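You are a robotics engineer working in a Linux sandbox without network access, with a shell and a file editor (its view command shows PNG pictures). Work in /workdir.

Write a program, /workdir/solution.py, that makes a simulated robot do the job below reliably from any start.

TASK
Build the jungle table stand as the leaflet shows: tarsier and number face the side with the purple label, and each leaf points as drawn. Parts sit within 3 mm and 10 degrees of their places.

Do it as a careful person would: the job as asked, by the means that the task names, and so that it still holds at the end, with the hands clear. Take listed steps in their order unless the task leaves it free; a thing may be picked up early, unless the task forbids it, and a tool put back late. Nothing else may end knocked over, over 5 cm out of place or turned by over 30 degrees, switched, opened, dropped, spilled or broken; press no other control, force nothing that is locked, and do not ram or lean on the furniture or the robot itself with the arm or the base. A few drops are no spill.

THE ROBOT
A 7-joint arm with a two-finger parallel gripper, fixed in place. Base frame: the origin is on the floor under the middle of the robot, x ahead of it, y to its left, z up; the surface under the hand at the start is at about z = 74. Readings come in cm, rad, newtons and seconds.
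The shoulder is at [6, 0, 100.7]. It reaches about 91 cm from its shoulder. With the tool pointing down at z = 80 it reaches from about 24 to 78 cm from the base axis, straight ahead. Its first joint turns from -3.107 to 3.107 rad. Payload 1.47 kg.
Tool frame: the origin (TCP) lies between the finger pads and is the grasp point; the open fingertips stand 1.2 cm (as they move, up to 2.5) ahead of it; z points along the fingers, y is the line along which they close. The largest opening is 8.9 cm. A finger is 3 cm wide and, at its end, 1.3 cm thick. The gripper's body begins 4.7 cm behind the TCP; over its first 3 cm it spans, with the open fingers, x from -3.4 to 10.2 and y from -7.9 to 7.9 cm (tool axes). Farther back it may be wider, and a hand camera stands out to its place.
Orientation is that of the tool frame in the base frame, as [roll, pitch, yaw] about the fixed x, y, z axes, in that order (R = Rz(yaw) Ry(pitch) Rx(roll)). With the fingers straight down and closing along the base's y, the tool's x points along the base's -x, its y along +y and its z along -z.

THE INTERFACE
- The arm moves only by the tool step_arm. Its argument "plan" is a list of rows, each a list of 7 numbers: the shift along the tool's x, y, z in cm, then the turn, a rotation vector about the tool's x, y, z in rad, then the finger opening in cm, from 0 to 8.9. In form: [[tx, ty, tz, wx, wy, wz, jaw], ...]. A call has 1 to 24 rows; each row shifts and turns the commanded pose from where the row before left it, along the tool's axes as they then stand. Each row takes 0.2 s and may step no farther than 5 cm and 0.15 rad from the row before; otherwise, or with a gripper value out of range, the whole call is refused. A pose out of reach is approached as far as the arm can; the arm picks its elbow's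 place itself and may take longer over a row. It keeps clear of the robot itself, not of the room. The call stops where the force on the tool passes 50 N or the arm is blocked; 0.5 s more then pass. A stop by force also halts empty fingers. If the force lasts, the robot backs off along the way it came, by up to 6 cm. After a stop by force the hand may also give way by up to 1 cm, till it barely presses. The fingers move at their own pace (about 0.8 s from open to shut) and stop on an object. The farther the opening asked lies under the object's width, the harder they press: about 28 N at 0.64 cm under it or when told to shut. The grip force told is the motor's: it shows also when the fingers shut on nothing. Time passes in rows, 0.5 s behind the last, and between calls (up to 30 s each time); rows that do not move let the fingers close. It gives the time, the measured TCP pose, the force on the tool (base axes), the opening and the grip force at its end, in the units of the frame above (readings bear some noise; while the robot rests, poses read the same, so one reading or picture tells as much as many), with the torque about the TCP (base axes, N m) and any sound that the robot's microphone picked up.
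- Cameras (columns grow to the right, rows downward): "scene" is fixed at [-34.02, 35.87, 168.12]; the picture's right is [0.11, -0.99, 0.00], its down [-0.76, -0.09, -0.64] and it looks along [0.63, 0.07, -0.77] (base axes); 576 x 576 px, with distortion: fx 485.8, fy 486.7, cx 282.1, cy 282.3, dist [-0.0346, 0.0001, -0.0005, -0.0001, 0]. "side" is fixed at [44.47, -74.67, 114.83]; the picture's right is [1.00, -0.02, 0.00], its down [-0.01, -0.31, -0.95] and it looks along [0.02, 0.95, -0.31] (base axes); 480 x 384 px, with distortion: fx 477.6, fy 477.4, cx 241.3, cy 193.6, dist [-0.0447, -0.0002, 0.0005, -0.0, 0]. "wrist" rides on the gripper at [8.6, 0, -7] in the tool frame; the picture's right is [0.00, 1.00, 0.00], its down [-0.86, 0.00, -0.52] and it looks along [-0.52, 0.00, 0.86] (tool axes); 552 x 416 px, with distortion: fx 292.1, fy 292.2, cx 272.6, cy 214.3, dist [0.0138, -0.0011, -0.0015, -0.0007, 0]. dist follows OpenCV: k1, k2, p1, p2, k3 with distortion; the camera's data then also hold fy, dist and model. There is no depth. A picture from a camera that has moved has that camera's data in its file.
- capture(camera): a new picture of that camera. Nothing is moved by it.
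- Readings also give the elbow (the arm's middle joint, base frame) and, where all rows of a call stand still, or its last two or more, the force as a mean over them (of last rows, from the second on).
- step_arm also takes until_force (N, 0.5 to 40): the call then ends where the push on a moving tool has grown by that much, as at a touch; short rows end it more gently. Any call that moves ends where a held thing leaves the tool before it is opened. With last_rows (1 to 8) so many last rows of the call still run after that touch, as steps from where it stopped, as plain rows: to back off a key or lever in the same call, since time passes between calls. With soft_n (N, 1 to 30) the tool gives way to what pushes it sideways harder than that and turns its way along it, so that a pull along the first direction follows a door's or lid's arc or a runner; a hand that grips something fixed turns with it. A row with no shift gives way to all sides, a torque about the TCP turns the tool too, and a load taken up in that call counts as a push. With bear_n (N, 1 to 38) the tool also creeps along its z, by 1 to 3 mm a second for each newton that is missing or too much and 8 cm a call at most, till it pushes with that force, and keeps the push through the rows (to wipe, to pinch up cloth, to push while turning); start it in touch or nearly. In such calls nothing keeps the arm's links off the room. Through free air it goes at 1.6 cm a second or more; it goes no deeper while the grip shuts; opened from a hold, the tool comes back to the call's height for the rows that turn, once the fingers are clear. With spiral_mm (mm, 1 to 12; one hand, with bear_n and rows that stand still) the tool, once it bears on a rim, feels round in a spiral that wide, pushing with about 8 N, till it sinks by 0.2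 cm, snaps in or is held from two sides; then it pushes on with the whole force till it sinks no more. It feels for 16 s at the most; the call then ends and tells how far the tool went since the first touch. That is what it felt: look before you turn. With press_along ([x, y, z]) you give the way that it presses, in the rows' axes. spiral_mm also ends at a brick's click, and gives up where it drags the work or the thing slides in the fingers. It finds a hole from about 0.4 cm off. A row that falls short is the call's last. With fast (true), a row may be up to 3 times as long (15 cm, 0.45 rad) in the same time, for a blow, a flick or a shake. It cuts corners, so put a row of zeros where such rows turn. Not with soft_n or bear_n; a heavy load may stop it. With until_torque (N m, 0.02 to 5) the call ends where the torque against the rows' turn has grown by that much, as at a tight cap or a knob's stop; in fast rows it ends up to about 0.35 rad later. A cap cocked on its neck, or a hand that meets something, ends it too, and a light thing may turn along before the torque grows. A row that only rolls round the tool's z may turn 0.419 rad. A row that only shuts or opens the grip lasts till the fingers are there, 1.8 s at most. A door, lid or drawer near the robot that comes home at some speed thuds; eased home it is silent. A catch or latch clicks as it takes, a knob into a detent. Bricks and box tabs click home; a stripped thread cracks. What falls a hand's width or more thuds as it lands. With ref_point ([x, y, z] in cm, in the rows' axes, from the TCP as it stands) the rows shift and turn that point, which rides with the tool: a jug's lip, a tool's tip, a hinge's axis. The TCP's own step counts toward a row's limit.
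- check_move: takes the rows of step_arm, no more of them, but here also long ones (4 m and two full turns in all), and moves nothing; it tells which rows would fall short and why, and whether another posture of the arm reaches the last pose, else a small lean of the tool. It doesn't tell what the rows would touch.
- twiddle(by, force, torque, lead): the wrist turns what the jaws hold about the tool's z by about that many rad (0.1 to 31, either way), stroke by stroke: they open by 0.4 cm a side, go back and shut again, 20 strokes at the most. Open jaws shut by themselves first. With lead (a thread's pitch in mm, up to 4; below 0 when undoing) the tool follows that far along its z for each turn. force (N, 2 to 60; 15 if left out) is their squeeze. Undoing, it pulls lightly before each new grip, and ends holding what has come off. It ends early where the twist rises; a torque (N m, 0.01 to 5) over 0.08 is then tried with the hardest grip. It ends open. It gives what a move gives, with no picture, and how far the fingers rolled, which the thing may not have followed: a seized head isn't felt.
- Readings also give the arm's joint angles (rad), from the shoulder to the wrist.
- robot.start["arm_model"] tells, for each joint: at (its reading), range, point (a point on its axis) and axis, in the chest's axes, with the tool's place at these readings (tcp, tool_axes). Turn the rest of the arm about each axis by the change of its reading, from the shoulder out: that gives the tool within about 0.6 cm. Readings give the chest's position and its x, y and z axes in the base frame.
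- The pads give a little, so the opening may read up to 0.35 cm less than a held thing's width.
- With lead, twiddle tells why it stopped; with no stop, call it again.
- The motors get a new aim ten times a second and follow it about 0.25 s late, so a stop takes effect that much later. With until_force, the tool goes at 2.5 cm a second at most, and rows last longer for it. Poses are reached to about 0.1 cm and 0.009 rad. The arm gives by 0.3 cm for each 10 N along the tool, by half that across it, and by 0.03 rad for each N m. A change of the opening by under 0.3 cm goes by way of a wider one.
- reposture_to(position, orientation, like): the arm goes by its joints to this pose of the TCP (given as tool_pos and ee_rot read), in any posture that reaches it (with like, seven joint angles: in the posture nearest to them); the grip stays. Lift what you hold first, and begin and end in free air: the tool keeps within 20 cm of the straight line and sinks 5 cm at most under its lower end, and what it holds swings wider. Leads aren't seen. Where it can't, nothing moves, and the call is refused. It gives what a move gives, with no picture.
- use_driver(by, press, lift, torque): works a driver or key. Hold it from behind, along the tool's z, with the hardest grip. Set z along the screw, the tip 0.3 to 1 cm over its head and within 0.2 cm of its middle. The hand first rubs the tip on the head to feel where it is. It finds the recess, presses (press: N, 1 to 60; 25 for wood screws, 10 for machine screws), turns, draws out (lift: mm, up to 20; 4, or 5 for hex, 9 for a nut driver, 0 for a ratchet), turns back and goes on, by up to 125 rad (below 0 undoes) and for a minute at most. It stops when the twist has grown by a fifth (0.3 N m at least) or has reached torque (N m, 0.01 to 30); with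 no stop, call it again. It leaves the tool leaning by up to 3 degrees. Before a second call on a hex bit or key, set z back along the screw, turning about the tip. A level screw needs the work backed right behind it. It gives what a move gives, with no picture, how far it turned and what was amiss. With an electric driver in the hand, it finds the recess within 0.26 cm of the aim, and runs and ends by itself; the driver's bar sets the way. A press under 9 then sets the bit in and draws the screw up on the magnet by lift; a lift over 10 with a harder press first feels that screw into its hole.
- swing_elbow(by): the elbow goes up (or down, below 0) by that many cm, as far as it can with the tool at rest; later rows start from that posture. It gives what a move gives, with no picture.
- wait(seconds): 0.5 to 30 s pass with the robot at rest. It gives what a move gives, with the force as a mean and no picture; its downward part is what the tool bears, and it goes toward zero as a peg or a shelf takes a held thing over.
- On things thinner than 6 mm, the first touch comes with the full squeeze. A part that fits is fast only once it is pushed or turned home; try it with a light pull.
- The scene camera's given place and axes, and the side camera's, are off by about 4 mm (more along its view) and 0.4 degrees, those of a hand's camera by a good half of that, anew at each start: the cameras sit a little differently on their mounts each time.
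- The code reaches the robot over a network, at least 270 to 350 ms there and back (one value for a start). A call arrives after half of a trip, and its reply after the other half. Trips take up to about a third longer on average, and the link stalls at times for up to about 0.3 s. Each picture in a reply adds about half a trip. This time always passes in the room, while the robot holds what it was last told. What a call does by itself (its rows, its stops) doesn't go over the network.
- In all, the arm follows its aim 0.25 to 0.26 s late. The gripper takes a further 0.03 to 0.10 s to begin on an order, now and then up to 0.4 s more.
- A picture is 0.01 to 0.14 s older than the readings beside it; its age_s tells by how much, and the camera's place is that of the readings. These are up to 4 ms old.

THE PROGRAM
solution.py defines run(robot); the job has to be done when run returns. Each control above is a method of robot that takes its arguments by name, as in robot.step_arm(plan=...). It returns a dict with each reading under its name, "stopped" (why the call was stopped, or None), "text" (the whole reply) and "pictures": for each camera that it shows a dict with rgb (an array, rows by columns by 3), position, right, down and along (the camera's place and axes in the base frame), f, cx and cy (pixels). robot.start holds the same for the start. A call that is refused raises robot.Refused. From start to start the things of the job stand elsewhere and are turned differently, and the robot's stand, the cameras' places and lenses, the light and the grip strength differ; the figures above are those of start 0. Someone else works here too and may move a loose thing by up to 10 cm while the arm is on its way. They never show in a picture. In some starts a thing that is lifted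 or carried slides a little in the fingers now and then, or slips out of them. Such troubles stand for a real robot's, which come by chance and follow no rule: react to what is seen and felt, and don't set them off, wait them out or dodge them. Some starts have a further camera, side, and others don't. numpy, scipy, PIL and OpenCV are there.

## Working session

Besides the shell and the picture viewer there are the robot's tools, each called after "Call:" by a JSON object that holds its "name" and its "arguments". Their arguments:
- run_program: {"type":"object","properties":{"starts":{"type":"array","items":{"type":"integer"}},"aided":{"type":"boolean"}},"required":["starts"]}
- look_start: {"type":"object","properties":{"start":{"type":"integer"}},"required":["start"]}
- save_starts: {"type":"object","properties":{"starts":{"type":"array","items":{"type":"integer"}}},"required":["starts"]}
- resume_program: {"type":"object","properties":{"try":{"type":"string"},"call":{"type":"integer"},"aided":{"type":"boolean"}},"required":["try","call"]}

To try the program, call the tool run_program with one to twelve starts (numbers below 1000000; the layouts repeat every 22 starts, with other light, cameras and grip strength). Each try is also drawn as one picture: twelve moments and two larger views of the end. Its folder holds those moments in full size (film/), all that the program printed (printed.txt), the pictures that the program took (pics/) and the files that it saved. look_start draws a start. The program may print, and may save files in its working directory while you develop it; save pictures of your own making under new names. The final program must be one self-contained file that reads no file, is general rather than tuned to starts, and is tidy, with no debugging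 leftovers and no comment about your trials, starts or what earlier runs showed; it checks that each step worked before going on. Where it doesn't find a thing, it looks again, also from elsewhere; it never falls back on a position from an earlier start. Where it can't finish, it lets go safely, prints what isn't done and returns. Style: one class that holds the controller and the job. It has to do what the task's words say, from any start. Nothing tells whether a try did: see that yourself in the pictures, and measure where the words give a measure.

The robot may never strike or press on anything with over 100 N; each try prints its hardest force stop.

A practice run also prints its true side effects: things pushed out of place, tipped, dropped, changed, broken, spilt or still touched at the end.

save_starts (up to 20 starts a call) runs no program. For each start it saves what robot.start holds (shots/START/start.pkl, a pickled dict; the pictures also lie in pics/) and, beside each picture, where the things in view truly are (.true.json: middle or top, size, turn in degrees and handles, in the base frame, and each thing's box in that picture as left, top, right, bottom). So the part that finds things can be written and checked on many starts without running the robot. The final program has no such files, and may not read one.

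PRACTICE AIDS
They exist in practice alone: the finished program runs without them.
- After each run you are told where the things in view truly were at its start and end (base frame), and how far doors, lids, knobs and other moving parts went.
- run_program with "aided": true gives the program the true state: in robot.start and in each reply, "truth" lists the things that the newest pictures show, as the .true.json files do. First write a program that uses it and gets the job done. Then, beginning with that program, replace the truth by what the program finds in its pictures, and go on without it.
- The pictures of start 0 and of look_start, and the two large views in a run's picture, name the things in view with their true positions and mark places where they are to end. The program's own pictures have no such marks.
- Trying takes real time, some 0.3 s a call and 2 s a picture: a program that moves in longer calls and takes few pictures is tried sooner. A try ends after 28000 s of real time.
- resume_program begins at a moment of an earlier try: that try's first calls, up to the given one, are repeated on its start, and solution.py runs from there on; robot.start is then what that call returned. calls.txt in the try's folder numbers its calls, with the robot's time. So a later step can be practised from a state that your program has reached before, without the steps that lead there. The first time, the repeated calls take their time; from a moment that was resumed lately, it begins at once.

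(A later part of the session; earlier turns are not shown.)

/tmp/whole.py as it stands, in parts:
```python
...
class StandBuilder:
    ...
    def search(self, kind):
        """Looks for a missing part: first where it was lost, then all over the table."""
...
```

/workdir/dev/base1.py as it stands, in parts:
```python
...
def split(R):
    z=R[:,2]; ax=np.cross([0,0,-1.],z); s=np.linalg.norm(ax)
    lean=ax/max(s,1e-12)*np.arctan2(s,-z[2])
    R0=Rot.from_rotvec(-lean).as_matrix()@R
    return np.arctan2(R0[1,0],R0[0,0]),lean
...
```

Call:
{"name": "run_program", "arguments": {"starts": [200,201,202,203,204,205,206,207,208,209], "aided": true}}

```text
start 200: the program ran to its end; ended at 3942 s after 1710 calls; force stops 0; side effects: none; picture: runs/030_start200/film.png
truly, at the start (base frame, cm): marble plinth middle [48.2, 2.1, 75.8], turned -101.0 degrees; bamboo cane middle [52.7, 22.9, 78.4], turned -2.0 degrees; bamboo cane middle [50.2, 27.9, 78.4], turned -154.0 degrees; bamboo cane middle [60.0, 9.8, 77.9], turned -133.0 degrees; bamboo cane middle [61.1, 1.6, 77.9], turned -132.0 degrees; bamboo cane middle [39.6, 27.9, 78.4], turned 33.0 degrees; bamboo leaf middle [65.2, 48.9, 74.6], turned -77.0 degrees; bamboo leaf middle [46.9, 39.0, 75.7], turned -176.0 degrees; bamboo leaf middle [34.2, 37.1, 75.4], turned -44.0 degrees; leaf crown middle [61.3, 25.1, 77.6], turned -123.0 degrees; number sign middle [41.1, -36.2, 78.3], turned -157.0 degrees; tree stump middle [40.5, -49.3, 75.9], turned 168.0 degrees; tarsier body middle [67.2, -10.7, 76.8], turned -142.0 degrees; tarsier head middle [76.3, -9.7, 76.4], turned 160.0 degrees; tarsier ear middle [34.0, -4.4, 75.5], turned 83.0 degrees; tarsier ear middle [65.9, -49.2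, 75.5], turned -79.0 degrees
truly, at the end (base frame, cm): marble plinth middle [48.2, 2.1, 75.8], turned -101.0 degrees; bamboo cane middle [51.7, 9.6, 86.5], turned -100.0 degrees; bamboo cane middle [69.7, -21.2, 75.4], turned 7.0 degrees; bamboo cane middle [48.7, -6.1, 80.1], turned 79.0 degrees; bamboo cane middle [51.7, 9.6, 80.1], turned -10.0 degrees; bamboo cane middle [48.6, -6.1, 86.5], turned -10.0 degrees; bamboo leaf middle [65.7, 64.4, 74.6], turned -149.0 degrees; bamboo leaf middle [52.3, 12.8, 82.8], turned 80.0 degrees; bamboo leaf middle [48.1, -9.4, 82.8], turned -100.0 degrees; leaf crown middle [61.3, 25.1, 77.6], turned -123.0 degrees; number sign middle [41.1, -36.2, 78.3], turned -157.0 degrees; tree stump middle [49.4, 1.9, 78.1], turned -11.0 degrees; tarsier body middle [49.9, 1.8, 81.4], turned -100.0 degrees; tarsier head middle [49.3, 1.9, 85.2], turned -100.0 degrees; tarsier ear middle [49.6, 3.3, 88.3], turned -99.0 degrees; tarsier ear middle [49.2, 0.5, 88.3], turned -100.0 degrees
stump: the stump was dropped for practice
left flower: the flower was dropped for practice
right flower: the flower was dropped for practice
body: the body was dropped for practice
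head: the head was dropped for practice
left ear: the ear was dropped for practice
right ear: the ear was dropped for practice
left leaf: the leaf was dropped for practice
right leaf: the fingers met something beside the leaf
right leaf: the leaf was dropped for practice
top right cane: the cane was dropped for practice
top right cane: the fingers did not close on the cane as they should
top right cane: the fingers did not close on the cane as they should
back leaf: the leaf was dropped for practice
back leaf: no leaf is to be seen
back leaf: no leaf is to be seen
back leaf: no leaf is to be seen
back leaf: no leaf is to be seen
back leaf: no leaf is to be seen
back leaf: no leaf is to be seen
back leaf: no leaf is to be seen
back leaf: no leaf is to be seen
back leaf: no leaf is to be seen
back leaf: no leaf is to be seen
back leaf: no leaf is to be seen
back leaf: no leaf is to be seen
back leaf: no leaf is to be seen
back leaf: no leaf is to be seen
back leaf: no leaf is to be seen
back leaf: no leaf is to be seen
back leaf: no leaf is to be seen
back leaf: no leaf is to be seen
back leaf: no leaf is to be seen
back leaf: no leaf is to be seen
back leaf: no leaf is to be seen
back leaf: no leaf is to be seen
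back leaf: no leaf is to be seen
back leaf: no leaf is to be seen
back leaf: no leaf is to be seen
back leaf: no leaf is to be seen
back leaf: no leaf is to be seen
back leaf: no leaf is to be seen
back leaf: no leaf is to be seen
Not done: back leaf, top left cane, sign, crown
END 13 3941.8 576 cpu 570 wall 4598

start 201: the program ran to its end; ended at 3394 s after 1391 calls; force stops 0; side effects: jungle ear1 on the floor; picture: runs/030_start201/film.png
truly, at the start (base frame, cm): marble plinth middle [42.0, -3.1, 75.8], turned -11.0 degrees; bamboo cane middle [63.2, 46.0, 77.9], turned -171.0 degrees; bamboo cane middle [52.9, 25.2, 78.4], turned -167.0 degrees; bamboo cane middle [60.8, -0.7, 77.9], turned 59.0 degrees; bamboo cane middle [75.6, 0.5, 77.9], turned 127.0 degrees; bamboo cane middle [41.8, 20.5, 78.4], turned -7.0 degrees; bamboo leaf middle [52.3, 38.2, 75.5], turned 156.0 degrees; bamboo leaf middle [50.2, 19.4, 75.9], turned -177.0 degrees; bamboo leaf middle [32.3, 26.5, 75.3], turned -118.0 degrees; leaf crown middle [34.6, 15.0, 77.1], turned -43.0 degrees; number sign middle [64.7, -27.4, 77.8], turned 115.0 degrees; tree stump middle [50.1, -15.7, 76.4], turned -8.0 degrees; tarsier body middle [66.6, -9.0, 76.8], turned 38.0 degrees; tarsier head middle [45.7, -33.5, 76.9], turned 82.0 degrees; tarsier ear middle [28.2, -43.8, 74.9], turned -94.0 degrees; tarsier ear middle [27.5, -35.6, 75.5], turned -178.0 degrees
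truly, at the end (base frame, cm): marble plinth middle [42.0, -3.1, 75.8], turned -11.0 degrees; bamboo cane middle [63.2, 46.0, 77.9], turned -171.0 degrees; bamboo cane middle [52.9, 25.2, 78.4], turned -167.0 degrees; bamboo cane middle [58.5, 5.8, 75.4], turned -114.0 degrees; bamboo cane middle [75.6, 0.5, 77.9], turned 127.0 degrees; bamboo cane middle [41.8, 20.5, 78.4], turned -7.0 degrees; bamboo leaf middle [52.3, 38.2, 75.5], turned 156.0 degrees; bamboo leaf middle [50.2, 19.4, 75.9], turned -177.0 degrees; bamboo leaf middle [32.3, 26.5, 75.3], turned -118.0 degrees; leaf crown middle [34.6, 15.0, 77.1], turned -43.0 degrees; number sign middle [64.7, -27.4, 77.8], turned 115.0 degrees; tree stump middle [42.2, -1.9, 78.1], turned -11.0 degrees; tarsier body middle [42.3, -1.4, 81.4], turned -11.0 degrees; tarsier head middle [42.1, -2.0, 85.2], turned -11.0 degrees; tarsier ear middle [40.7, -1.6, 88.3], turned -11.0 degrees; tarsier ear middle [17.9, -135.8, 1.0], turned 106.0 degrees
stump: the stump was dropped for practice
left flower: the flower was dropped for practice
right flower: the flower was dropped for practice
body: the body has left the fingers
head: the head was dropped for practice
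left ear: the ear was dropped for practice
left ear: the fingers did not close on the ear as they should
right ear: no ear is to be seen
right ear: no ear is to be seen
right ear: no ear is to be seen
right ear: no ear is to be seen
right ear: no ear is to be seen
right ear: no ear is to be seen
right ear: no ear is to be seen
right ear: no ear is to be seen
right ear: no ear is to be seen
right ear: no ear is to be seen
right ear: no ear is to be seen
right ear: no ear is to be seen
right ear: no ear is to be seen
right ear: no ear is to be seen
right ear: no ear is to be seen
right ear: no ear is to be seen
right ear: no ear is to be seen
right ear: no ear is to be seen
right ear: no ear is to be seen
right ear: no ear is to be seen
right ear: no ear is to be seen
right ear: no ear is to be seen
right ear: no ear is to be seen
right ear: no ear is to be seen
right ear: no ear is to be seen
right ear: no ear is to be seen
right ear: no ear is to be seen
right ear: no ear is to be seen
right ear: no ear is to be seen
right ear: no ear is to be seen
Not done: right ear, low left cane, low right cane, left leaf, right leaf, middle left cane, top right cane, back leaf, top left cane, sign, crown
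END 6 3393.7 532 cpu 866 wall 4327

start 202: the program ran to its end; ended at 4031 s after 1594 calls; force stops 0; side effects: none; picture: runs/030_start202/film.png
truly, at the start (base frame, cm): marble plinth middle [46.4, -2.1, 75.8], turned -88.0 degrees; bamboo cane middle [42.8, 35.0, 78.4], turned -8.0 degrees; bamboo cane middle [62.7, 48.3, 77.9], turned -49.0 degrees; bamboo cane middle [39.2, 22.7, 78.4], turned -135.0 degrees; bamboo cane middle [48.8, 35.3, 78.4], turned -96.0 degrees; bamboo cane middle [26.6, 14.3, 77.9], turned -25.0 degrees; bamboo leaf middle [47.2, 22.9, 75.1], turned -144.0 degrees; bamboo leaf middle [59.0, 3.8, 74.6], turned -84.0 degrees; bamboo leaf middle [34.0, 29.7, 75.9], turned -90.0 degrees; leaf crown middle [32.7, 5.9, 77.1], turned 84.0 degrees; number sign middle [42.2, -35.1, 78.3], turned -91.0 degrees; tree stump middle [70.7, -21.2, 75.9], turned 80.0 degrees; tarsier body middle [34.0, -8.6, 76.8], turned 19.0 degrees; tarsier head middle [58.8, -7.0, 76.4], turned 141.0 degrees; tarsier ear middle [36.8, -14.9, 75.5], turned 154.0 degrees; tarsier ear middle [50.0, -25.6, 76.0], turned -30.0 degrees
truly, at the end (base frame, cm): marble plinth middle [46.4, -2.1, 75.8], turned -88.0 degrees; bamboo cane middle [48.2, 5.9, 86.5], turned -88.0 degrees; bamboo cane middle [62.7, 48.3, 77.9], turned -49.0 degrees; bamboo cane middle [48.7, -10.1, 80.1], turned 92.0 degrees; bamboo cane middle [48.7, -10.1, 86.5], turned -178.0 degrees; bamboo cane middle [48.2, 5.9, 80.1], turned 2.0 degrees; bamboo leaf middle [48.8, -13.3, 82.8], turned -88.0 degrees; bamboo leaf middle [30.9, -51.9, 74.6], turned 109.0 degrees; bamboo leaf middle [48.1, 9.1, 82.8], turned 92.0 degrees; leaf crown middle [32.7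, 5.9, 77.1], turned 84.0 degrees; number sign middle [42.8, -34.4, 78.3], turned -77.0 degrees; tree stump middle [47.6, -2.1, 78.1], turned 2.0 degrees; tarsier body middle [48.1, -2.1, 81.4], turned -89.0 degrees; tarsier head middle [47.6, -2.1, 85.2], turned -88.0 degrees; tarsier ear middle [47.7, -3.6, 88.3], turned -88.0 degrees; tarsier ear middle [47.6, -0.7, 88.3], turned -88.0 degrees
stump: the stump was dropped for practice
stump: the fingers did not close on the stump as they should
stump: the fingers did not close on the stump as they should
left flower: the flower was dropped for practice
right flower: the flower was dropped for practice
body: the body was dropped for practice
head: the head was dropped for practice
left ear: the ear was dropped for practice
right ear: the ear was dropped for practice
low right cane: the cane was dropped for practice
left leaf: the leaf has left the fingers
left leaf: the leaf has left the fingers
left leaf: the leaf was dropped for practice
left leaf: the fingers met something beside the leaf
left leaf: the fingers met something beside the leaf
right leaf: the leaf was dropped for practice
right leaf: the arm fell short of its goal by 0.7 cm (out of its range)
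middle left cane: the cane was dropped for practice
Not done: back leaf, top left cane, sign, crown
END 13 4030.5 400 cpu 671 wall 4672

start 203: the program ran to its end; ended at 1982 s after 957 calls; force stops 0; side effects: jungle flower0 on the floor; picture: runs/030_start203/film.png
truly, at the start (base frame, cm): marble plinth middle [38.5, 33.6, 75.8], turned -45.0 degrees; bamboo cane middle [14.3, 54.4, 78.4], turned -179.0 degrees; bamboo cane middle [21.4, 65.7, 78.4], turned 168.0 degrees; bamboo cane middle [53.4, 34.0, 77.9], turned 8.0 degrees; bamboo cane middle [46.3, 49.0, 77.9], turned -83.0 degrees; bamboo cane middle [-1.2, 46.9, 77.9], turned 108.0 degrees; bamboo leaf middle [30.0, 55.0, 75.1], turned -57.0 degrees; bamboo leaf middle [13.5, 74.1, 74.6], turned 56.0 degrees; bamboo leaf middle [6.6, 48.6, 75.9], turned -45.0 degrees; leaf crown middle [20.2, 47.9, 77.6], turned 57.0 degrees; number sign middle [60.0, 3.4, 78.3], turned -76.0 degrees; tree stump middle [33.0, 17.6, 75.9], turned -74.0 degrees; tarsier body middle [82.8, 8.7, 76.8], turned 63.0 degrees; tarsier head middle [70.1, 18.7, 76.9], turned -17.0 degrees; tarsier ear middle [56.4, 22.0, 76.0], turned 127.0 degrees; tarsier ear middle [42.3, 42.4, 75.5], turned 170.0 degrees
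truly, at the end (base frame, cm): marble plinth middle [38.5, 33.6, 75.8], turned -45.0 degrees; bamboo cane middle [14.3, 54.4, 78.4], turned -179.0 degrees; bamboo cane middle [21.4, 65.7, 78.4], turned 168.0 degrees; bamboo cane middle [53.4, 34.0, 77.9], turned 8.0 degrees; bamboo cane middle [46.3, 49.0, 77.9], turned -83.0 degrees; bamboo cane middle [-1.2, 46.9, 77.9], turned 108.0 degrees; bamboo leaf middle [30.0, 55.0, 75.1], turned -57.0 degrees; bamboo leaf middle [13.5, 74.1, 74.6], turned 56.0 degrees; bamboo leaf middle [6.6, 48.6, 75.9], turned -45.0 degrees; leaf crown middle [20.2, 47.9, 77.6], turned 57.0 degrees; number sign middle [60.0, 3.4, 78.3], turned -76.0 degrees; tree stump middle [39.4, 34.4, 78.1], turned -45.0 degrees; tarsier body middle [82.8, 8.7, 76.8], turned 63.0 degrees; tarsier head middle [70.1, 18.7, 76.9], turned -17.0 degrees; tarsier ear middle [56.4, 22.0, 76.0], turned 127.0 degrees; tarsier ear middle [42.3, 42.4, 75.5], turned 170.0 degrees
stump: the stump was dropped for practice
left flower: the flower was dropped for practice
left flower: the fingers did not close on the flower as they should
left flower: the flower has left the fingers
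right flower: no flower is to be seen
right flower: no flower is to be seen
right flower: no flower is to be seen
right flower: no flower is to be seen
right flower: no flower is to be seen
right flower: no flower is to be seen
right flower: no flower is to be seen
right flower: no flower is to be seen
right flower: no flower is to be seen
right flower: no flower is to be seen
right flower: no flower is to be seen
right flower: no flower is to be seen
right flower: no flower is to be seen
right flower: no flower is to be seen
right flower: no flower is to be seen
right flower: no flower is to be seen
right flower: no flower is to be seen
right flower: no flower is to be seen
right flower: no flower is to be seen
right flower: no flower is to be seen
right flower: no flower is to be seen
right flower: no flower is to be seen
right flower: no flower is to be seen
right flower: no flower is to be seen
right flower: no flower is to be seen
right flower: no flower is to be seen
right flower: no flower is to be seen
right flower: no flower is to be seen
right flower: no flower is to be seen
right flower: no flower is to be seen
Not done: right flower, body, head, left ear, right ear, low left cane, low right cane, left leaf, right leaf, middle left cane, top right cane, back leaf, top left cane, sign, crown
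END 2 1981.6 402 cpu 217 wall 2317

start 204: the program ran to its end; ended at 3430 s after 1473 calls; force stops 0; side effects: jungle ear0 on the floor; picture: runs/030_start204/film.png
truly, at the start (base frame, cm): marble plinth middle [38.9, 36.3, 75.8], turned -55.0 degrees; bamboo cane middle [12.2, 61.9, 78.4], turned 97.0 degrees; bamboo cane middle [40.5, 53.6, 77.9], turned -152.0 degrees; bamboo cane middle [24.4, 26.7, 77.9], turned -33.0 degrees; bamboo cane middle [51.3, 39.7, 77.9], turned -159.0 degrees; bamboo cane middle [19.4, 60.0, 78.4], turned -87.0 degrees; bamboo leaf middle [13.1, 71.2, 75.0], turned -60.0 degrees; bamboo leaf middle [12.2, 54.2, 75.9], turned -45.0 degrees; bamboo leaf middle [6.6, 48.6, 75.9], turned -45.0 degrees; leaf crown middle [22.5, 45.3, 77.6], turned -131.0 degrees; number sign middle [77.8, 26.2, 77.8], turned 78.0 degrees; tree stump middle [78.1, -2.8, 75.9], turned 154.0 degrees; tarsier body middle [61.6, 7.5, 77.3], turned -36.0 degrees; tarsier head middle [69.7, 45.2, 76.4], turned 32.0 degrees; tarsier ear middle [58.4, 54.5, 75.5], turned -167.0 degrees; tarsier ear middle [60.5, 22.1, 76.0], turned 176.0 degrees
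truly, at the end (base frame, cm): marble plinth middle [38.9, 36.3, 75.8], turned -55.0 degrees; bamboo cane middle [12.2, 61.9, 78.4], turned 97.0 degrees; bamboo cane middle [40.5, 53.6, 77.9], turned -152.0 degrees; bamboo cane middle [24.3, 26.9, 77.9], turned -20.0 degrees; bamboo cane middle [51.3, 39.7, 77.9], turned -159.0 degrees; bamboo cane middle [19.4, 60.0, 78.4], turned -87.0 degrees; bamboo leaf middle [13.1, 71.2, 75.0], turned -60.0 degrees; bamboo leaf middle [12.2, 54.2, 75.9], turned -45.0 degrees; bamboo leaf middle [6.6, 48.6, 75.9], turned -45.0 degrees; leaf crown middle [22.5, 45.3, 77.6], turned -131.0 degrees; number sign middle [77.8, 26.2, 77.8], turned 78.0 degrees; tree stump middle [39.9, 37.0, 78.1], turned -145.0 degrees; tarsier body middle [40.3, 37.3, 81.4], turned -55.0 degrees; tarsier head middle [39.9, 36.9, 85.2], turned -55.0 degrees; tarsier ear middle [38.8, 11.4, 0.6], turned -78.0 degrees; tarsier ear middle [39.1, 38.1, 88.3], turned -55.0 degrees
stump: the stump was dropped for practice
left flower: the flower was dropped for practice
right flower: the flower was dropped for practice
body: the body was dropped for practice
body: the fingers met something beside the body
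head: the head was dropped for practice
left ear: the ear was dropped for practice
right ear: no ear is to be seen
right ear: no ear is to be seen
right ear: no ear is to be seen
right ear: no ear is to be seen
right ear: no ear is to be seen
right ear: the ear is not where it was
right ear: no ear is to be seen
right ear: no ear is to be seen
right ear: no ear is to be seen
right ear: no ear is to be seen
right ear: no ear is to be seen
right ear: no ear is to be seen
right ear: no ear is to be seen
right ear: no ear is to be seen
right ear: no ear is to be seen
right ear: no ear is to be seen
right ear: no ear is to be seen
right ear: no ear is to be seen
right ear: no ear is to be seen
right ear: no ear is to be seen
right ear: no ear is to be seen
right ear: no ear is to be seen
right ear: no ear is to be seen
right ear: no ear is to be seen
right ear: no ear is to be seen
right ear: no ear is to be seen
right ear: no ear is to be seen
right ear: no ear is to be seen
right ear: no ear is to be seen
right ear: no ear is to be seen
Not done: right ear, low left cane, low right cane, left leaf, right leaf, middle left cane, top right cane, back leaf, top left cane, sign, crown
END 6 3429.9 530 cpu 565 wall 4048

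start 205: the program ran to its end; ended at 2612 s after 1131 calls; force stops 0; side effects: jungle flower1 on the floor; picture: runs/030_start205/film.png
truly, at the start (base frame, cm): marble plinth middle [45.8, -9.3, 75.8], turned -90.0 degrees; bamboo cane middle [31.3, 16.5, 78.4], turned -76.0 degrees; bamboo cane middle [56.7, -10.9, 77.9], turned 132.0 degrees; bamboo cane middle [53.2, 15.0, 78.4], turned -144.0 degrees; bamboo cane middle [62.1, 0.3, 77.9], turned 11.0 degrees; bamboo cane middle [33.5, 25.8, 78.4], turned 77.0 degrees; bamboo leaf middle [44.4, 10.3, 75.3], turned -99.0 degrees; bamboo leaf middle [48.2, 27.7, 75.5], turned 84.0 degrees; bamboo leaf middle [60.2, 39.7, 74.6], turned 20.0 degrees; leaf crown middle [32.4, -19.1, 77.1], turned 101.0 degrees; number sign middle [55.4, -41.5, 78.3], turned -164.0 degrees; tree stump middle [56.5, -19.5, 75.9], turned -68.0 degrees; tarsier body middle [47.8, -42.6, 77.3], turned -172.0 degrees; tarsier head middle [71.4, -39.9, 76.4], turned 120.0 degrees; tarsier ear middle [51.5, -29.8, 76.0], turned -11.0 degrees; tarsier ear middle [59.3, -4.1, 75.5], turned -137.0 degrees
truly, at the end (base frame, cm): marble plinth middle [45.8, -9.3, 75.8], turned -90.0 degrees; bamboo cane middle [31.3, 16.5, 78.4], turned -76.0 degrees; bamboo cane middle [56.7, -10.9, 77.9], turned 132.0 degrees; bamboo cane middle [53.2, 15.0, 78.4], turned -144.0 degrees; bamboo cane middle [62.1, 0.3, 77.9], turned 11.0 degrees; bamboo cane middle [33.5, 25.8, 78.4], turned 77.0 degrees; bamboo leaf middle [44.4, 10.3, 75.3], turned -99.0 degrees; bamboo leaf middle [48.2, 27.7, 75.5], turned 84.0 degrees; bamboo leaf middle [60.2, 39.7, 74.6], turned 20.0 degrees; leaf crown middle [32.4, -19.1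, 77.1], turned 101.0 degrees; number sign middle [55.4, -41.5, 78.3], turned -164.0 degrees; tree stump middle [47.0, -9.3, 78.1], turned -90.0 degrees; tarsier body middle [47.8, -42.6, 77.3], turned -172.0 degrees; tarsier head middle [71.4, -39.9, 76.4], turned 120.0 degrees; tarsier ear middle [51.6, -29.8, 76.0], turned -11.0 degrees; tarsier ear middle [59.3, -4.1, 75.5], turned -137.0 degrees
stump: the fingers did not close on the stump as they should
stump: the stump was dropped for practice
stump: the fingers did not close on the stump as they should
stump: the fingers met something beside the stump
stump: the stump has left the fingers
left flower: the flower was dropped for practice
right flower: the flower was dropped for practice
right flower: the flower has left the fingers
right flower: no flower is to be seen
right flower: no flower is to be seen
right flower: no flower is to be seen
right flower: no flower is to be seen
right flower: no flower is to be seen
right flower: no flower is to be seen
right flower: no flower is to be seen
right flower: no flower is to be seen
right flower: no flower is to be seen
right flower: no flower is to be seen
right flower: no flower is to be seen
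right flower: no flower is to be seen
right flower: no flower is to be seen
right flower: no flower is to be seen
right flower: no flower is to be seen
right flower: no flower is to be seen
right flower: no flower is to be seen
right flower: no flower is to be seen
right flower: no flower is to be seen
right flower: no flower is to be seen
right flower: no flower is to be seen
right flower: no flower is to be seen
right flower: no flower is to be seen
right flower: no flower is to be seen
right flower: no flower is to be seen
Not done: right flower, body, head, left ear, right ear, low left cane, low right cane, left leaf, right leaf, middle left cane, top right cane, back leaf, top left cane, sign, crown
END 2 2612.2 413 cpu 409 wall 3104

start 206: the program ran to its end; ended at 1667 s after 615 calls; force stops 0; side effects: none; picture: runs/030_start206/film.png
truly, at the start (base frame, cm): marble plinth middle [45.7, 38.6, 75.8], turned -143.0 degrees; bamboo cane middle [13.3, 80.2, 77.9], turned 148.0 degrees; bamboo cane middle [24.5, 46.0, 78.4], turned 178.0 degrees; bamboo cane middle [38.6, 48.2, 77.9], turned -105.0 degrees; bamboo cane middle [23.8, 54.4, 78.4], turned -45.0 degrees; bamboo cane middle [27.3, 18.8, 77.9], turned -69.0 degrees; bamboo leaf middle [17.9, 59.9, 75.9], turned -45.0 degrees; bamboo leaf middle [12.2, 54.2, 75.9], turned -45.0 degrees; bamboo leaf middle [6.6, 48.6, 75.9], turned -45.0 degrees; leaf crown middle [12.0, 38.7, 77.6], turned 96.0 degrees; number sign middle [64.1, 50.2, 77.8], turned -162.0 degrees; tree stump middle [29.8, 28.8, 75.9], turned -96.0 degrees; tarsier body middle [69.3, 29.6, 76.8], turned 78.0 degrees; tarsier head middle [54.0, 12.8, 76.9], turned 60.0 degrees; tarsier ear middle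 [47.5, 3.6, 76.0], turned -173.0 degrees; tarsier ear middle [46.3, 24.8, 75.5], turned -35.0 degrees
truly, at the end (base frame, cm): marble plinth middle [45.7, 38.6, 75.8], turned -143.0 degrees; bamboo cane middle [13.3, 80.2, 77.9], turned 148.0 degrees; bamboo cane middle [24.5, 46.0, 78.4], turned 178.0 degrees; bamboo cane middle [38.6, 48.2, 77.9], turned -105.0 degrees; bamboo cane middle [23.8, 54.4, 78.4], turned -45.0 degrees; bamboo cane middle [27.3, 18.8, 77.9], turned -69.0 degrees; bamboo leaf middle [17.9, 59.9, 75.9], turned -45.0 degrees; bamboo leaf middle [12.2, 54.2, 75.9], turned -45.0 degrees; bamboo leaf middle [6.6, 48.6, 75.9], turned -45.0 degrees; leaf crown middle [12.0, 38.7, 77.6], turned 96.0 degrees; number sign middle [62.0, -9.0, 77.8], turned 168.0 degrees; tree stump middle [46.5, 37.6, 78.1], turned -54.0 degrees; tarsier body middle [85.7, 46.1, 76.8], turned 16.0 degrees; tarsier head middle [54.0, 12.8, 76.9], turned 59.0 degrees; tarsier ear middle [47.5, 3.6, 76.0], turned -173.0 degrees; tarsier ear middle [46.3, 24.8, 75.5], turned -35.0 degrees
stump: the stump was dropped for practice
stump: the fingers did not close on the stump as they should
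left flower: the flower was dropped for practice
right flower: the flower was dropped for practice
right flower: the arm fell short of its goal by 2.0 cm (out of its range)
recovery: the flower has left the fingers
body: the body was dropped for practice
body: the body cannot be gripped where it is
body: the body cannot be gripped where it is
body: the body cannot be gripped where it is
body: the body cannot be gripped where it is
body: the body cannot be gripped where it is
body: the body cannot be gripped where it is
body: the body cannot be gripped where it is
body: the arm fell short of its goal by 0.6 cm (out of its range)
body: the body cannot be gripped where it is
body: the arm fell short of its goal by 0.8 cm (out of its range)
body: the body cannot be gripped where it is
body: the body cannot be gripped where it is
body: the body cannot be gripped where it is
body: the body cannot be gripped where it is
body: the body cannot be gripped where it is
body: the body cannot be gripped where it is
body: the arm fell short of its goal by 0.7 cm (out of its range)
body: the body cannot be gripped where it is
body: the body cannot be gripped where it is
body: the body cannot be gripped where it is
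body: the body cannot be gripped where it is
body: the body cannot be gripped where it is
body: the body cannot be gripped where it is
body: the arm fell short of its goal by 0.6 cm (out of its range)
body: the body cannot be gripped where it is
body: the body cannot be gripped where it is
body: the body cannot be gripped where it is
body: the body cannot be gripped where it is
body: the body cannot be gripped where it is
Not done: body, head, left ear, right ear, low left cane, low right cane, left leaf, right leaf, middle left cane, top right cane, back leaf, top left cane, sign, crown
END 3 1666.7 178 cpu 383 wall 2122

start 207: the program ran to its end; ended at 4226 s after 1467 calls; force stops 0; side effects: jungle ear1 on the floor; picture: runs/030_start207/film.png
truly, at the start (base frame, cm): marble plinth middle [44.3, 32.2, 75.8], turned -45.0 degrees; bamboo cane middle [33.1, 44.6, 78.4], turned 122.0 degrees; bamboo cane middle [24.2, 80.1, 77.9], turned -9.0 degrees; bamboo cane middle [44.7, 46.2, 77.9], turned 114.0 degrees; bamboo cane middle [32.3, 30.7, 77.9], turned 119.0 degrees; bamboo cane middle [60.1, 45.6, 77.9], turned 93.0 degrees; bamboo leaf middle [39.9, 55.4, 75.7], turned -16.0 degrees; bamboo leaf middle [24.8, 60.3, 75.9], turned -83.0 degrees; bamboo leaf middle [16.0, 70.3, 74.6], turned 147.0 degrees; leaf crown middle [17.5, 43.7, 77.6], turned -51.0 degrees; number sign middle [72.3, 10.5, 78.3], turned 32.0 degrees; tree stump middle [38.7, 21.1, 75.9], turned 179.0 degrees; tarsier body middle [68.9, 50.2, 76.8], turned -32.0 degrees; tarsier head middle [82.1, 35.3, 76.4], turned 101.0 degrees; tarsier ear middle [64.2, 41.9, 75.5], turned 92.0 degrees; tarsier ear middle [56.0, 10.2, 76.0], turned 125.0 degrees
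truly, at the end (base frame, cm): marble plinth middle [44.3, 32.2, 75.8], turned -45.0 degrees; bamboo cane middle [33.1, 44.6, 78.4], turned 122.0 degrees; bamboo cane middle [24.2, 80.1, 77.9], turned -9.0 degrees; bamboo cane middle [44.7, 46.2, 77.9], turned 114.0 degrees; bamboo cane middle [32.3, 30.7, 77.9], turned 119.0 degrees; bamboo cane middle [60.1, 45.6, 77.9], turned 93.0 degrees; bamboo leaf middle [39.8, 55.7, 75.6], turned -12.0 degrees; bamboo leaf middle [24.8, 60.3, 75.9], turned -83.0 degrees; bamboo leaf middle [16.0, 70.3, 74.6], turned 147.0 degrees; leaf crown middle [17.5, 43.7, 77.6], turned -51.0 degrees; number sign middle [72.3, 10.5, 78.3], turned 32.0 degrees; tree stump middle [45.2, 33.0, 78.1], turned 135.0 degrees; tarsier body middle [45.5, 33.4, 81.4], turned -46.0 degrees; tarsier head middle [45.1, 32.9, 85.2], turned -46.0 degrees; tarsier ear middle [44.2, 34.0, 88.3], turned -45.0 degrees; tarsier ear middle [89.5, 17.8, 0.9], turned 28.0 degrees
stump: the stump was dropped for practice
stump: the fingers did not close on the stump as they should
left flower: the flower was dropped for practice
right flower: the flower was dropped for practice
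body: the body was dropped for practice
body: the fingers did not close on the body as they should
head: the head has left the fingers
left ear: the ear was dropped for practice
right ear: the ear was dropped for practice
right ear: the ear has left the fingers
right ear: no ear is to be seen
right ear: no ear is to be seen
right ear: no ear is to be seen
right ear: no ear is to be seen
right ear: no ear is to be seen
right ear: no ear is to be seen
right ear: no ear is to be seen
right ear: no ear is to be seen
right ear: the ear cannot be gripped where it is
right ear: the ear is not where it was
right ear: no ear is to be seen
right ear: no ear is to be seen
right ear: no ear is to be seen
right ear: no ear is to be seen
right ear: the ear is not where it was
right ear: no ear is to be seen
right ear: the ear is not where it was
right ear: no ear is to be seen
right ear: the ear is not where it was
right ear: no ear is to be seen
right ear: no ear is to be seen
right ear: no ear is to be seen
right ear: the ear is not where it was
right ear: the ear is not where it was
right ear: the ear cannot be gripped where it is
right ear: the ear cannot be gripped where it is
right ear: the ear cannot be gripped where it is
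Not done: right ear, low left cane, low right cane, left leaf, right leaf, middle left cane, top right cane, back leaf, top left cane, sign, crown
END 6 4226.3 507 cpu 1217 wall 5229

start 208: the program ran to its end; ended at 2116 s after 1011 calls; force stops 0; side effects: jungle flower0 on the floor; picture: runs/030_start208/film.png
truly, at the start (base frame, cm): marble plinth middle [40.7, 1.8, 75.8], turned -117.0 degrees; bamboo cane middle [55.2, 34.7, 78.4], turned -177.0 degrees; bamboo cane middle [46.6, 26.4, 78.4], turned 34.0 degrees; bamboo cane middle [55.5, 11.5, 77.9], turned -40.0 degrees; bamboo cane middle [65.4, 10.1, 77.9], turned -173.0 degrees; bamboo cane middle [36.6, 30.2, 78.4], turned -20.0 degrees; bamboo leaf middle [50.0, 34.7, 75.9], turned -90.0 degrees; bamboo leaf middle [41.5, 35.3, 75.1], turned 178.0 degrees; bamboo leaf middle [54.1, 49.3, 74.6], turned 26.0 degrees; leaf crown middle [27.6, 25.1, 77.1], turned 38.0 degrees; number sign middle [52.6, -34.4, 78.3], turned 56.0 degrees; tree stump middle [56.3, -7.1, 75.9], turned 161.0 degrees; tarsier body middle [33.5, -32.6, 77.3], turned 58.0 degrees; tarsier head middle [43.5, -42.0, 76.4], turned 55.0 degrees; tarsier ear middle [65.8, -5.5, 75.5], turned -51.0 degrees; tarsier ear middle [35.9, -15.7, 76.0], turned -5.0 degrees
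truly, at the end (base frame, cm): marble plinth middle [40.7, 1.8, 75.8], turned -117.0 degrees; bamboo cane middle [55.2, 34.7, 78.4], turned -177.0 degrees; bamboo cane middle [46.6, 26.4, 78.4], turned 34.0 degrees; bamboo cane middle [55.5, 11.5, 77.9], turned -40.0 degrees; bamboo cane middle [65.4, 10.1, 77.9], turned -173.0 degrees; bamboo cane middle [36.6, 30.2, 78.4], turned -20.0 degrees; bamboo leaf middle [50.0, 34.7, 75.9], turned -90.0 degrees; bamboo leaf middle [41.5, 35.3, 75.1], turned 178.0 degrees; bamboo leaf middle [54.1, 49.3, 74.6], turned 26.0 degrees; leaf crown middle [27.6, 25.1, 77.1], turned 38.0 degrees; number sign middle [52.6, -34.4, 78.3], turned 56.0 degrees; tree stump middle [41.8, 1.3, 78.1], turned -117.0 degrees; tarsier body middle [33.5, -32.6, 77.3], turned 58.0 degrees; tarsier head middle [43.5, -42.0, 76.4], turned 55.0 degrees; tarsier ear middle [65.8, -5.5, 75.5], turned -51.0 degrees; tarsier ear middle [35.9, -15.7, 76.0], turned -5.0 degrees
stump: the stump was dropped for practice
left flower: the flower was dropped for practice
right flower: the flower was dropped for practice
right flower: no flower is to be seen
right flower: no flower is to be seen
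right flower: no flower is to be seen
right flower: no flower is to be seen
right flower: no flower is to be seen
right flower: no flower is to be seen
right flower: no flower is to be seen
right flower: no flower is to be seen
right flower: no flower is to be seen
right flower: no flower is to be seen
right flower: no flower is to be seen
right flower: no flower is to be seen
right flower: no flower is to be seen
right flower: no flower is to be seen
right flower: no flower is to be seen
right flower: no flower is to be seen
right flower: no flower is to be seen
right flower: no flower is to be seen
right flower: no flower is to be seen
right flower: no flower is to be seen
right flower: no flower is to be seen
right flower: no flower is to be seen
right flower: no flower is to be seen
right flower: no flower is to be seen
right flower: no flower is to be seen
right flower: no flower is to be seen
right flower: no flower is to be seen
right flower: no flower is to be seen
right flower: no flower is to be seen
Not done: right flower, body, head, left ear, right ear, low left cane, low right cane, left leaf, right leaf, middle left cane, top right cane, back leaf, top left cane, sign, crown
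END 2 2115.9 402 cpu 268 wall 2568

start 209: the program ran to its end; ended at 3227 s after 1208 calls; force stops 0; side effects: none; picture: runs/030_start209/film.png
truly, at the start (base frame, cm): marble plinth middle [63.8, 9.5, 75.8], turned 2.0 degrees; bamboo cane middle [39.5, 49.9, 78.4], turned -110.0 degrees; bamboo cane middle [56.8, 61.9, 77.9], turned -142.0 degrees; bamboo cane middle [48.3, 23.9, 77.9], turned 35.0 degrees; bamboo cane middle [62.5, 30.5, 78.4], turned -90.0 degrees; bamboo cane middle [60.1, 21.8, 77.9], turned 17.0 degrees; bamboo leaf middle [55.0, 44.7, 75.9], turned -90.0 degrees; bamboo leaf middle [40.1, 39.6, 75.1], turned -19.0 degrees; bamboo leaf middle [39.6, 17.5, 74.6], turned -135.0 degrees; leaf crown middle [49.5, 30.7, 77.6], turned 92.0 degrees; number sign middle [46.6, -22.0, 78.3], turned 123.0 degrees; tree stump middle [61.0, -41.8, 75.9], turned 136.0 degrees; tarsier body middle [59.9, -27.8, 77.3], turned -158.0 degrees; tarsier head middle [76.6, -6.6, 76.4], turned -146.0 degrees; tarsier ear middle [54.6, -1.6, 75.5], turned -105.0 degrees; tarsier ear middle [44.8, -5.2, 76.0], turned -33.0 degrees
truly, at the end (base frame, cm): marble plinth middle [63.8, 9.5, 75.8], turned 2.0 degrees; bamboo cane middle [85.7, -6.8, 76.4], turned 23.0 degrees; bamboo cane middle [56.8, 61.9, 77.9], turned -142.0 degrees; bamboo cane middle [72.2, 12.3, 80.3], turned 2.0 degrees; bamboo cane middle [55.8, 11.2, 80.1], turned 3.0 degrees; bamboo cane middle [36.4, -37.5, 77.9], turned 12.0 degrees; bamboo leaf middle [59.0, -34.9, 74.6], turned -179.0 degrees; bamboo leaf middle [75.8, 12.8, 82.4], turned 2.0 degrees; bamboo leaf middle [52.5, 11.0, 82.7], turned -177.0 degrees; leaf crown middle [48.9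, 0.7, 75.7], turned -106.0 degrees; number sign middle [46.7, -21.7, 78.3], turned 124.0 degrees; tree stump middle [63.4, 10.9, 78.8], turned 92.0 degrees; tarsier body middle [62.4, 12.0, 82.1], turned 4.0 degrees; tarsier head middle [61.2, 12.1, 85.8], turned 4.0 degrees; tarsier ear middle [61.7, 12.9, 89.0], turned 4.0 degrees; tarsier ear middle [58.9, 12.7, 88.2], turned 4.0 degrees
stump: the stump was dropped for practice
left flower: the fingers did not close on the flower as they should
left flower: the flower was dropped for practice
left flower: the flower has left the fingers
right flower: the fingers did not close on the flower as they should
right flower: the flower was dropped for practice
body: the body was dropped for practice
head: the head was dropped for practice
left ear: the ear has left the fingers
left ear: the ear was dropped for practice
right ear: the ear was dropped for practice
low left cane: the cane was dropped for practice
left leaf: the leaf has left the fingers
right leaf: the leaf was dropped for practice
middle left cane: the cane was dropped for practice
middle left cane: the cane has left the fingers
inspection: the stand is not where it was
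stand: the stand is not where it was
stand: the stand is not where it was
stand: the stand is not where it was
stand: the stand is not where it was
stand: the stand is not where it was
stand: the stand is not where it was
stand: the stand is not where it was
stand: the stand is not where it was
Not done: middle left cane, top right cane, back leaf, top left cane, sign, crown
END 11 3227.3 314 cpu 678 wall 3890
```

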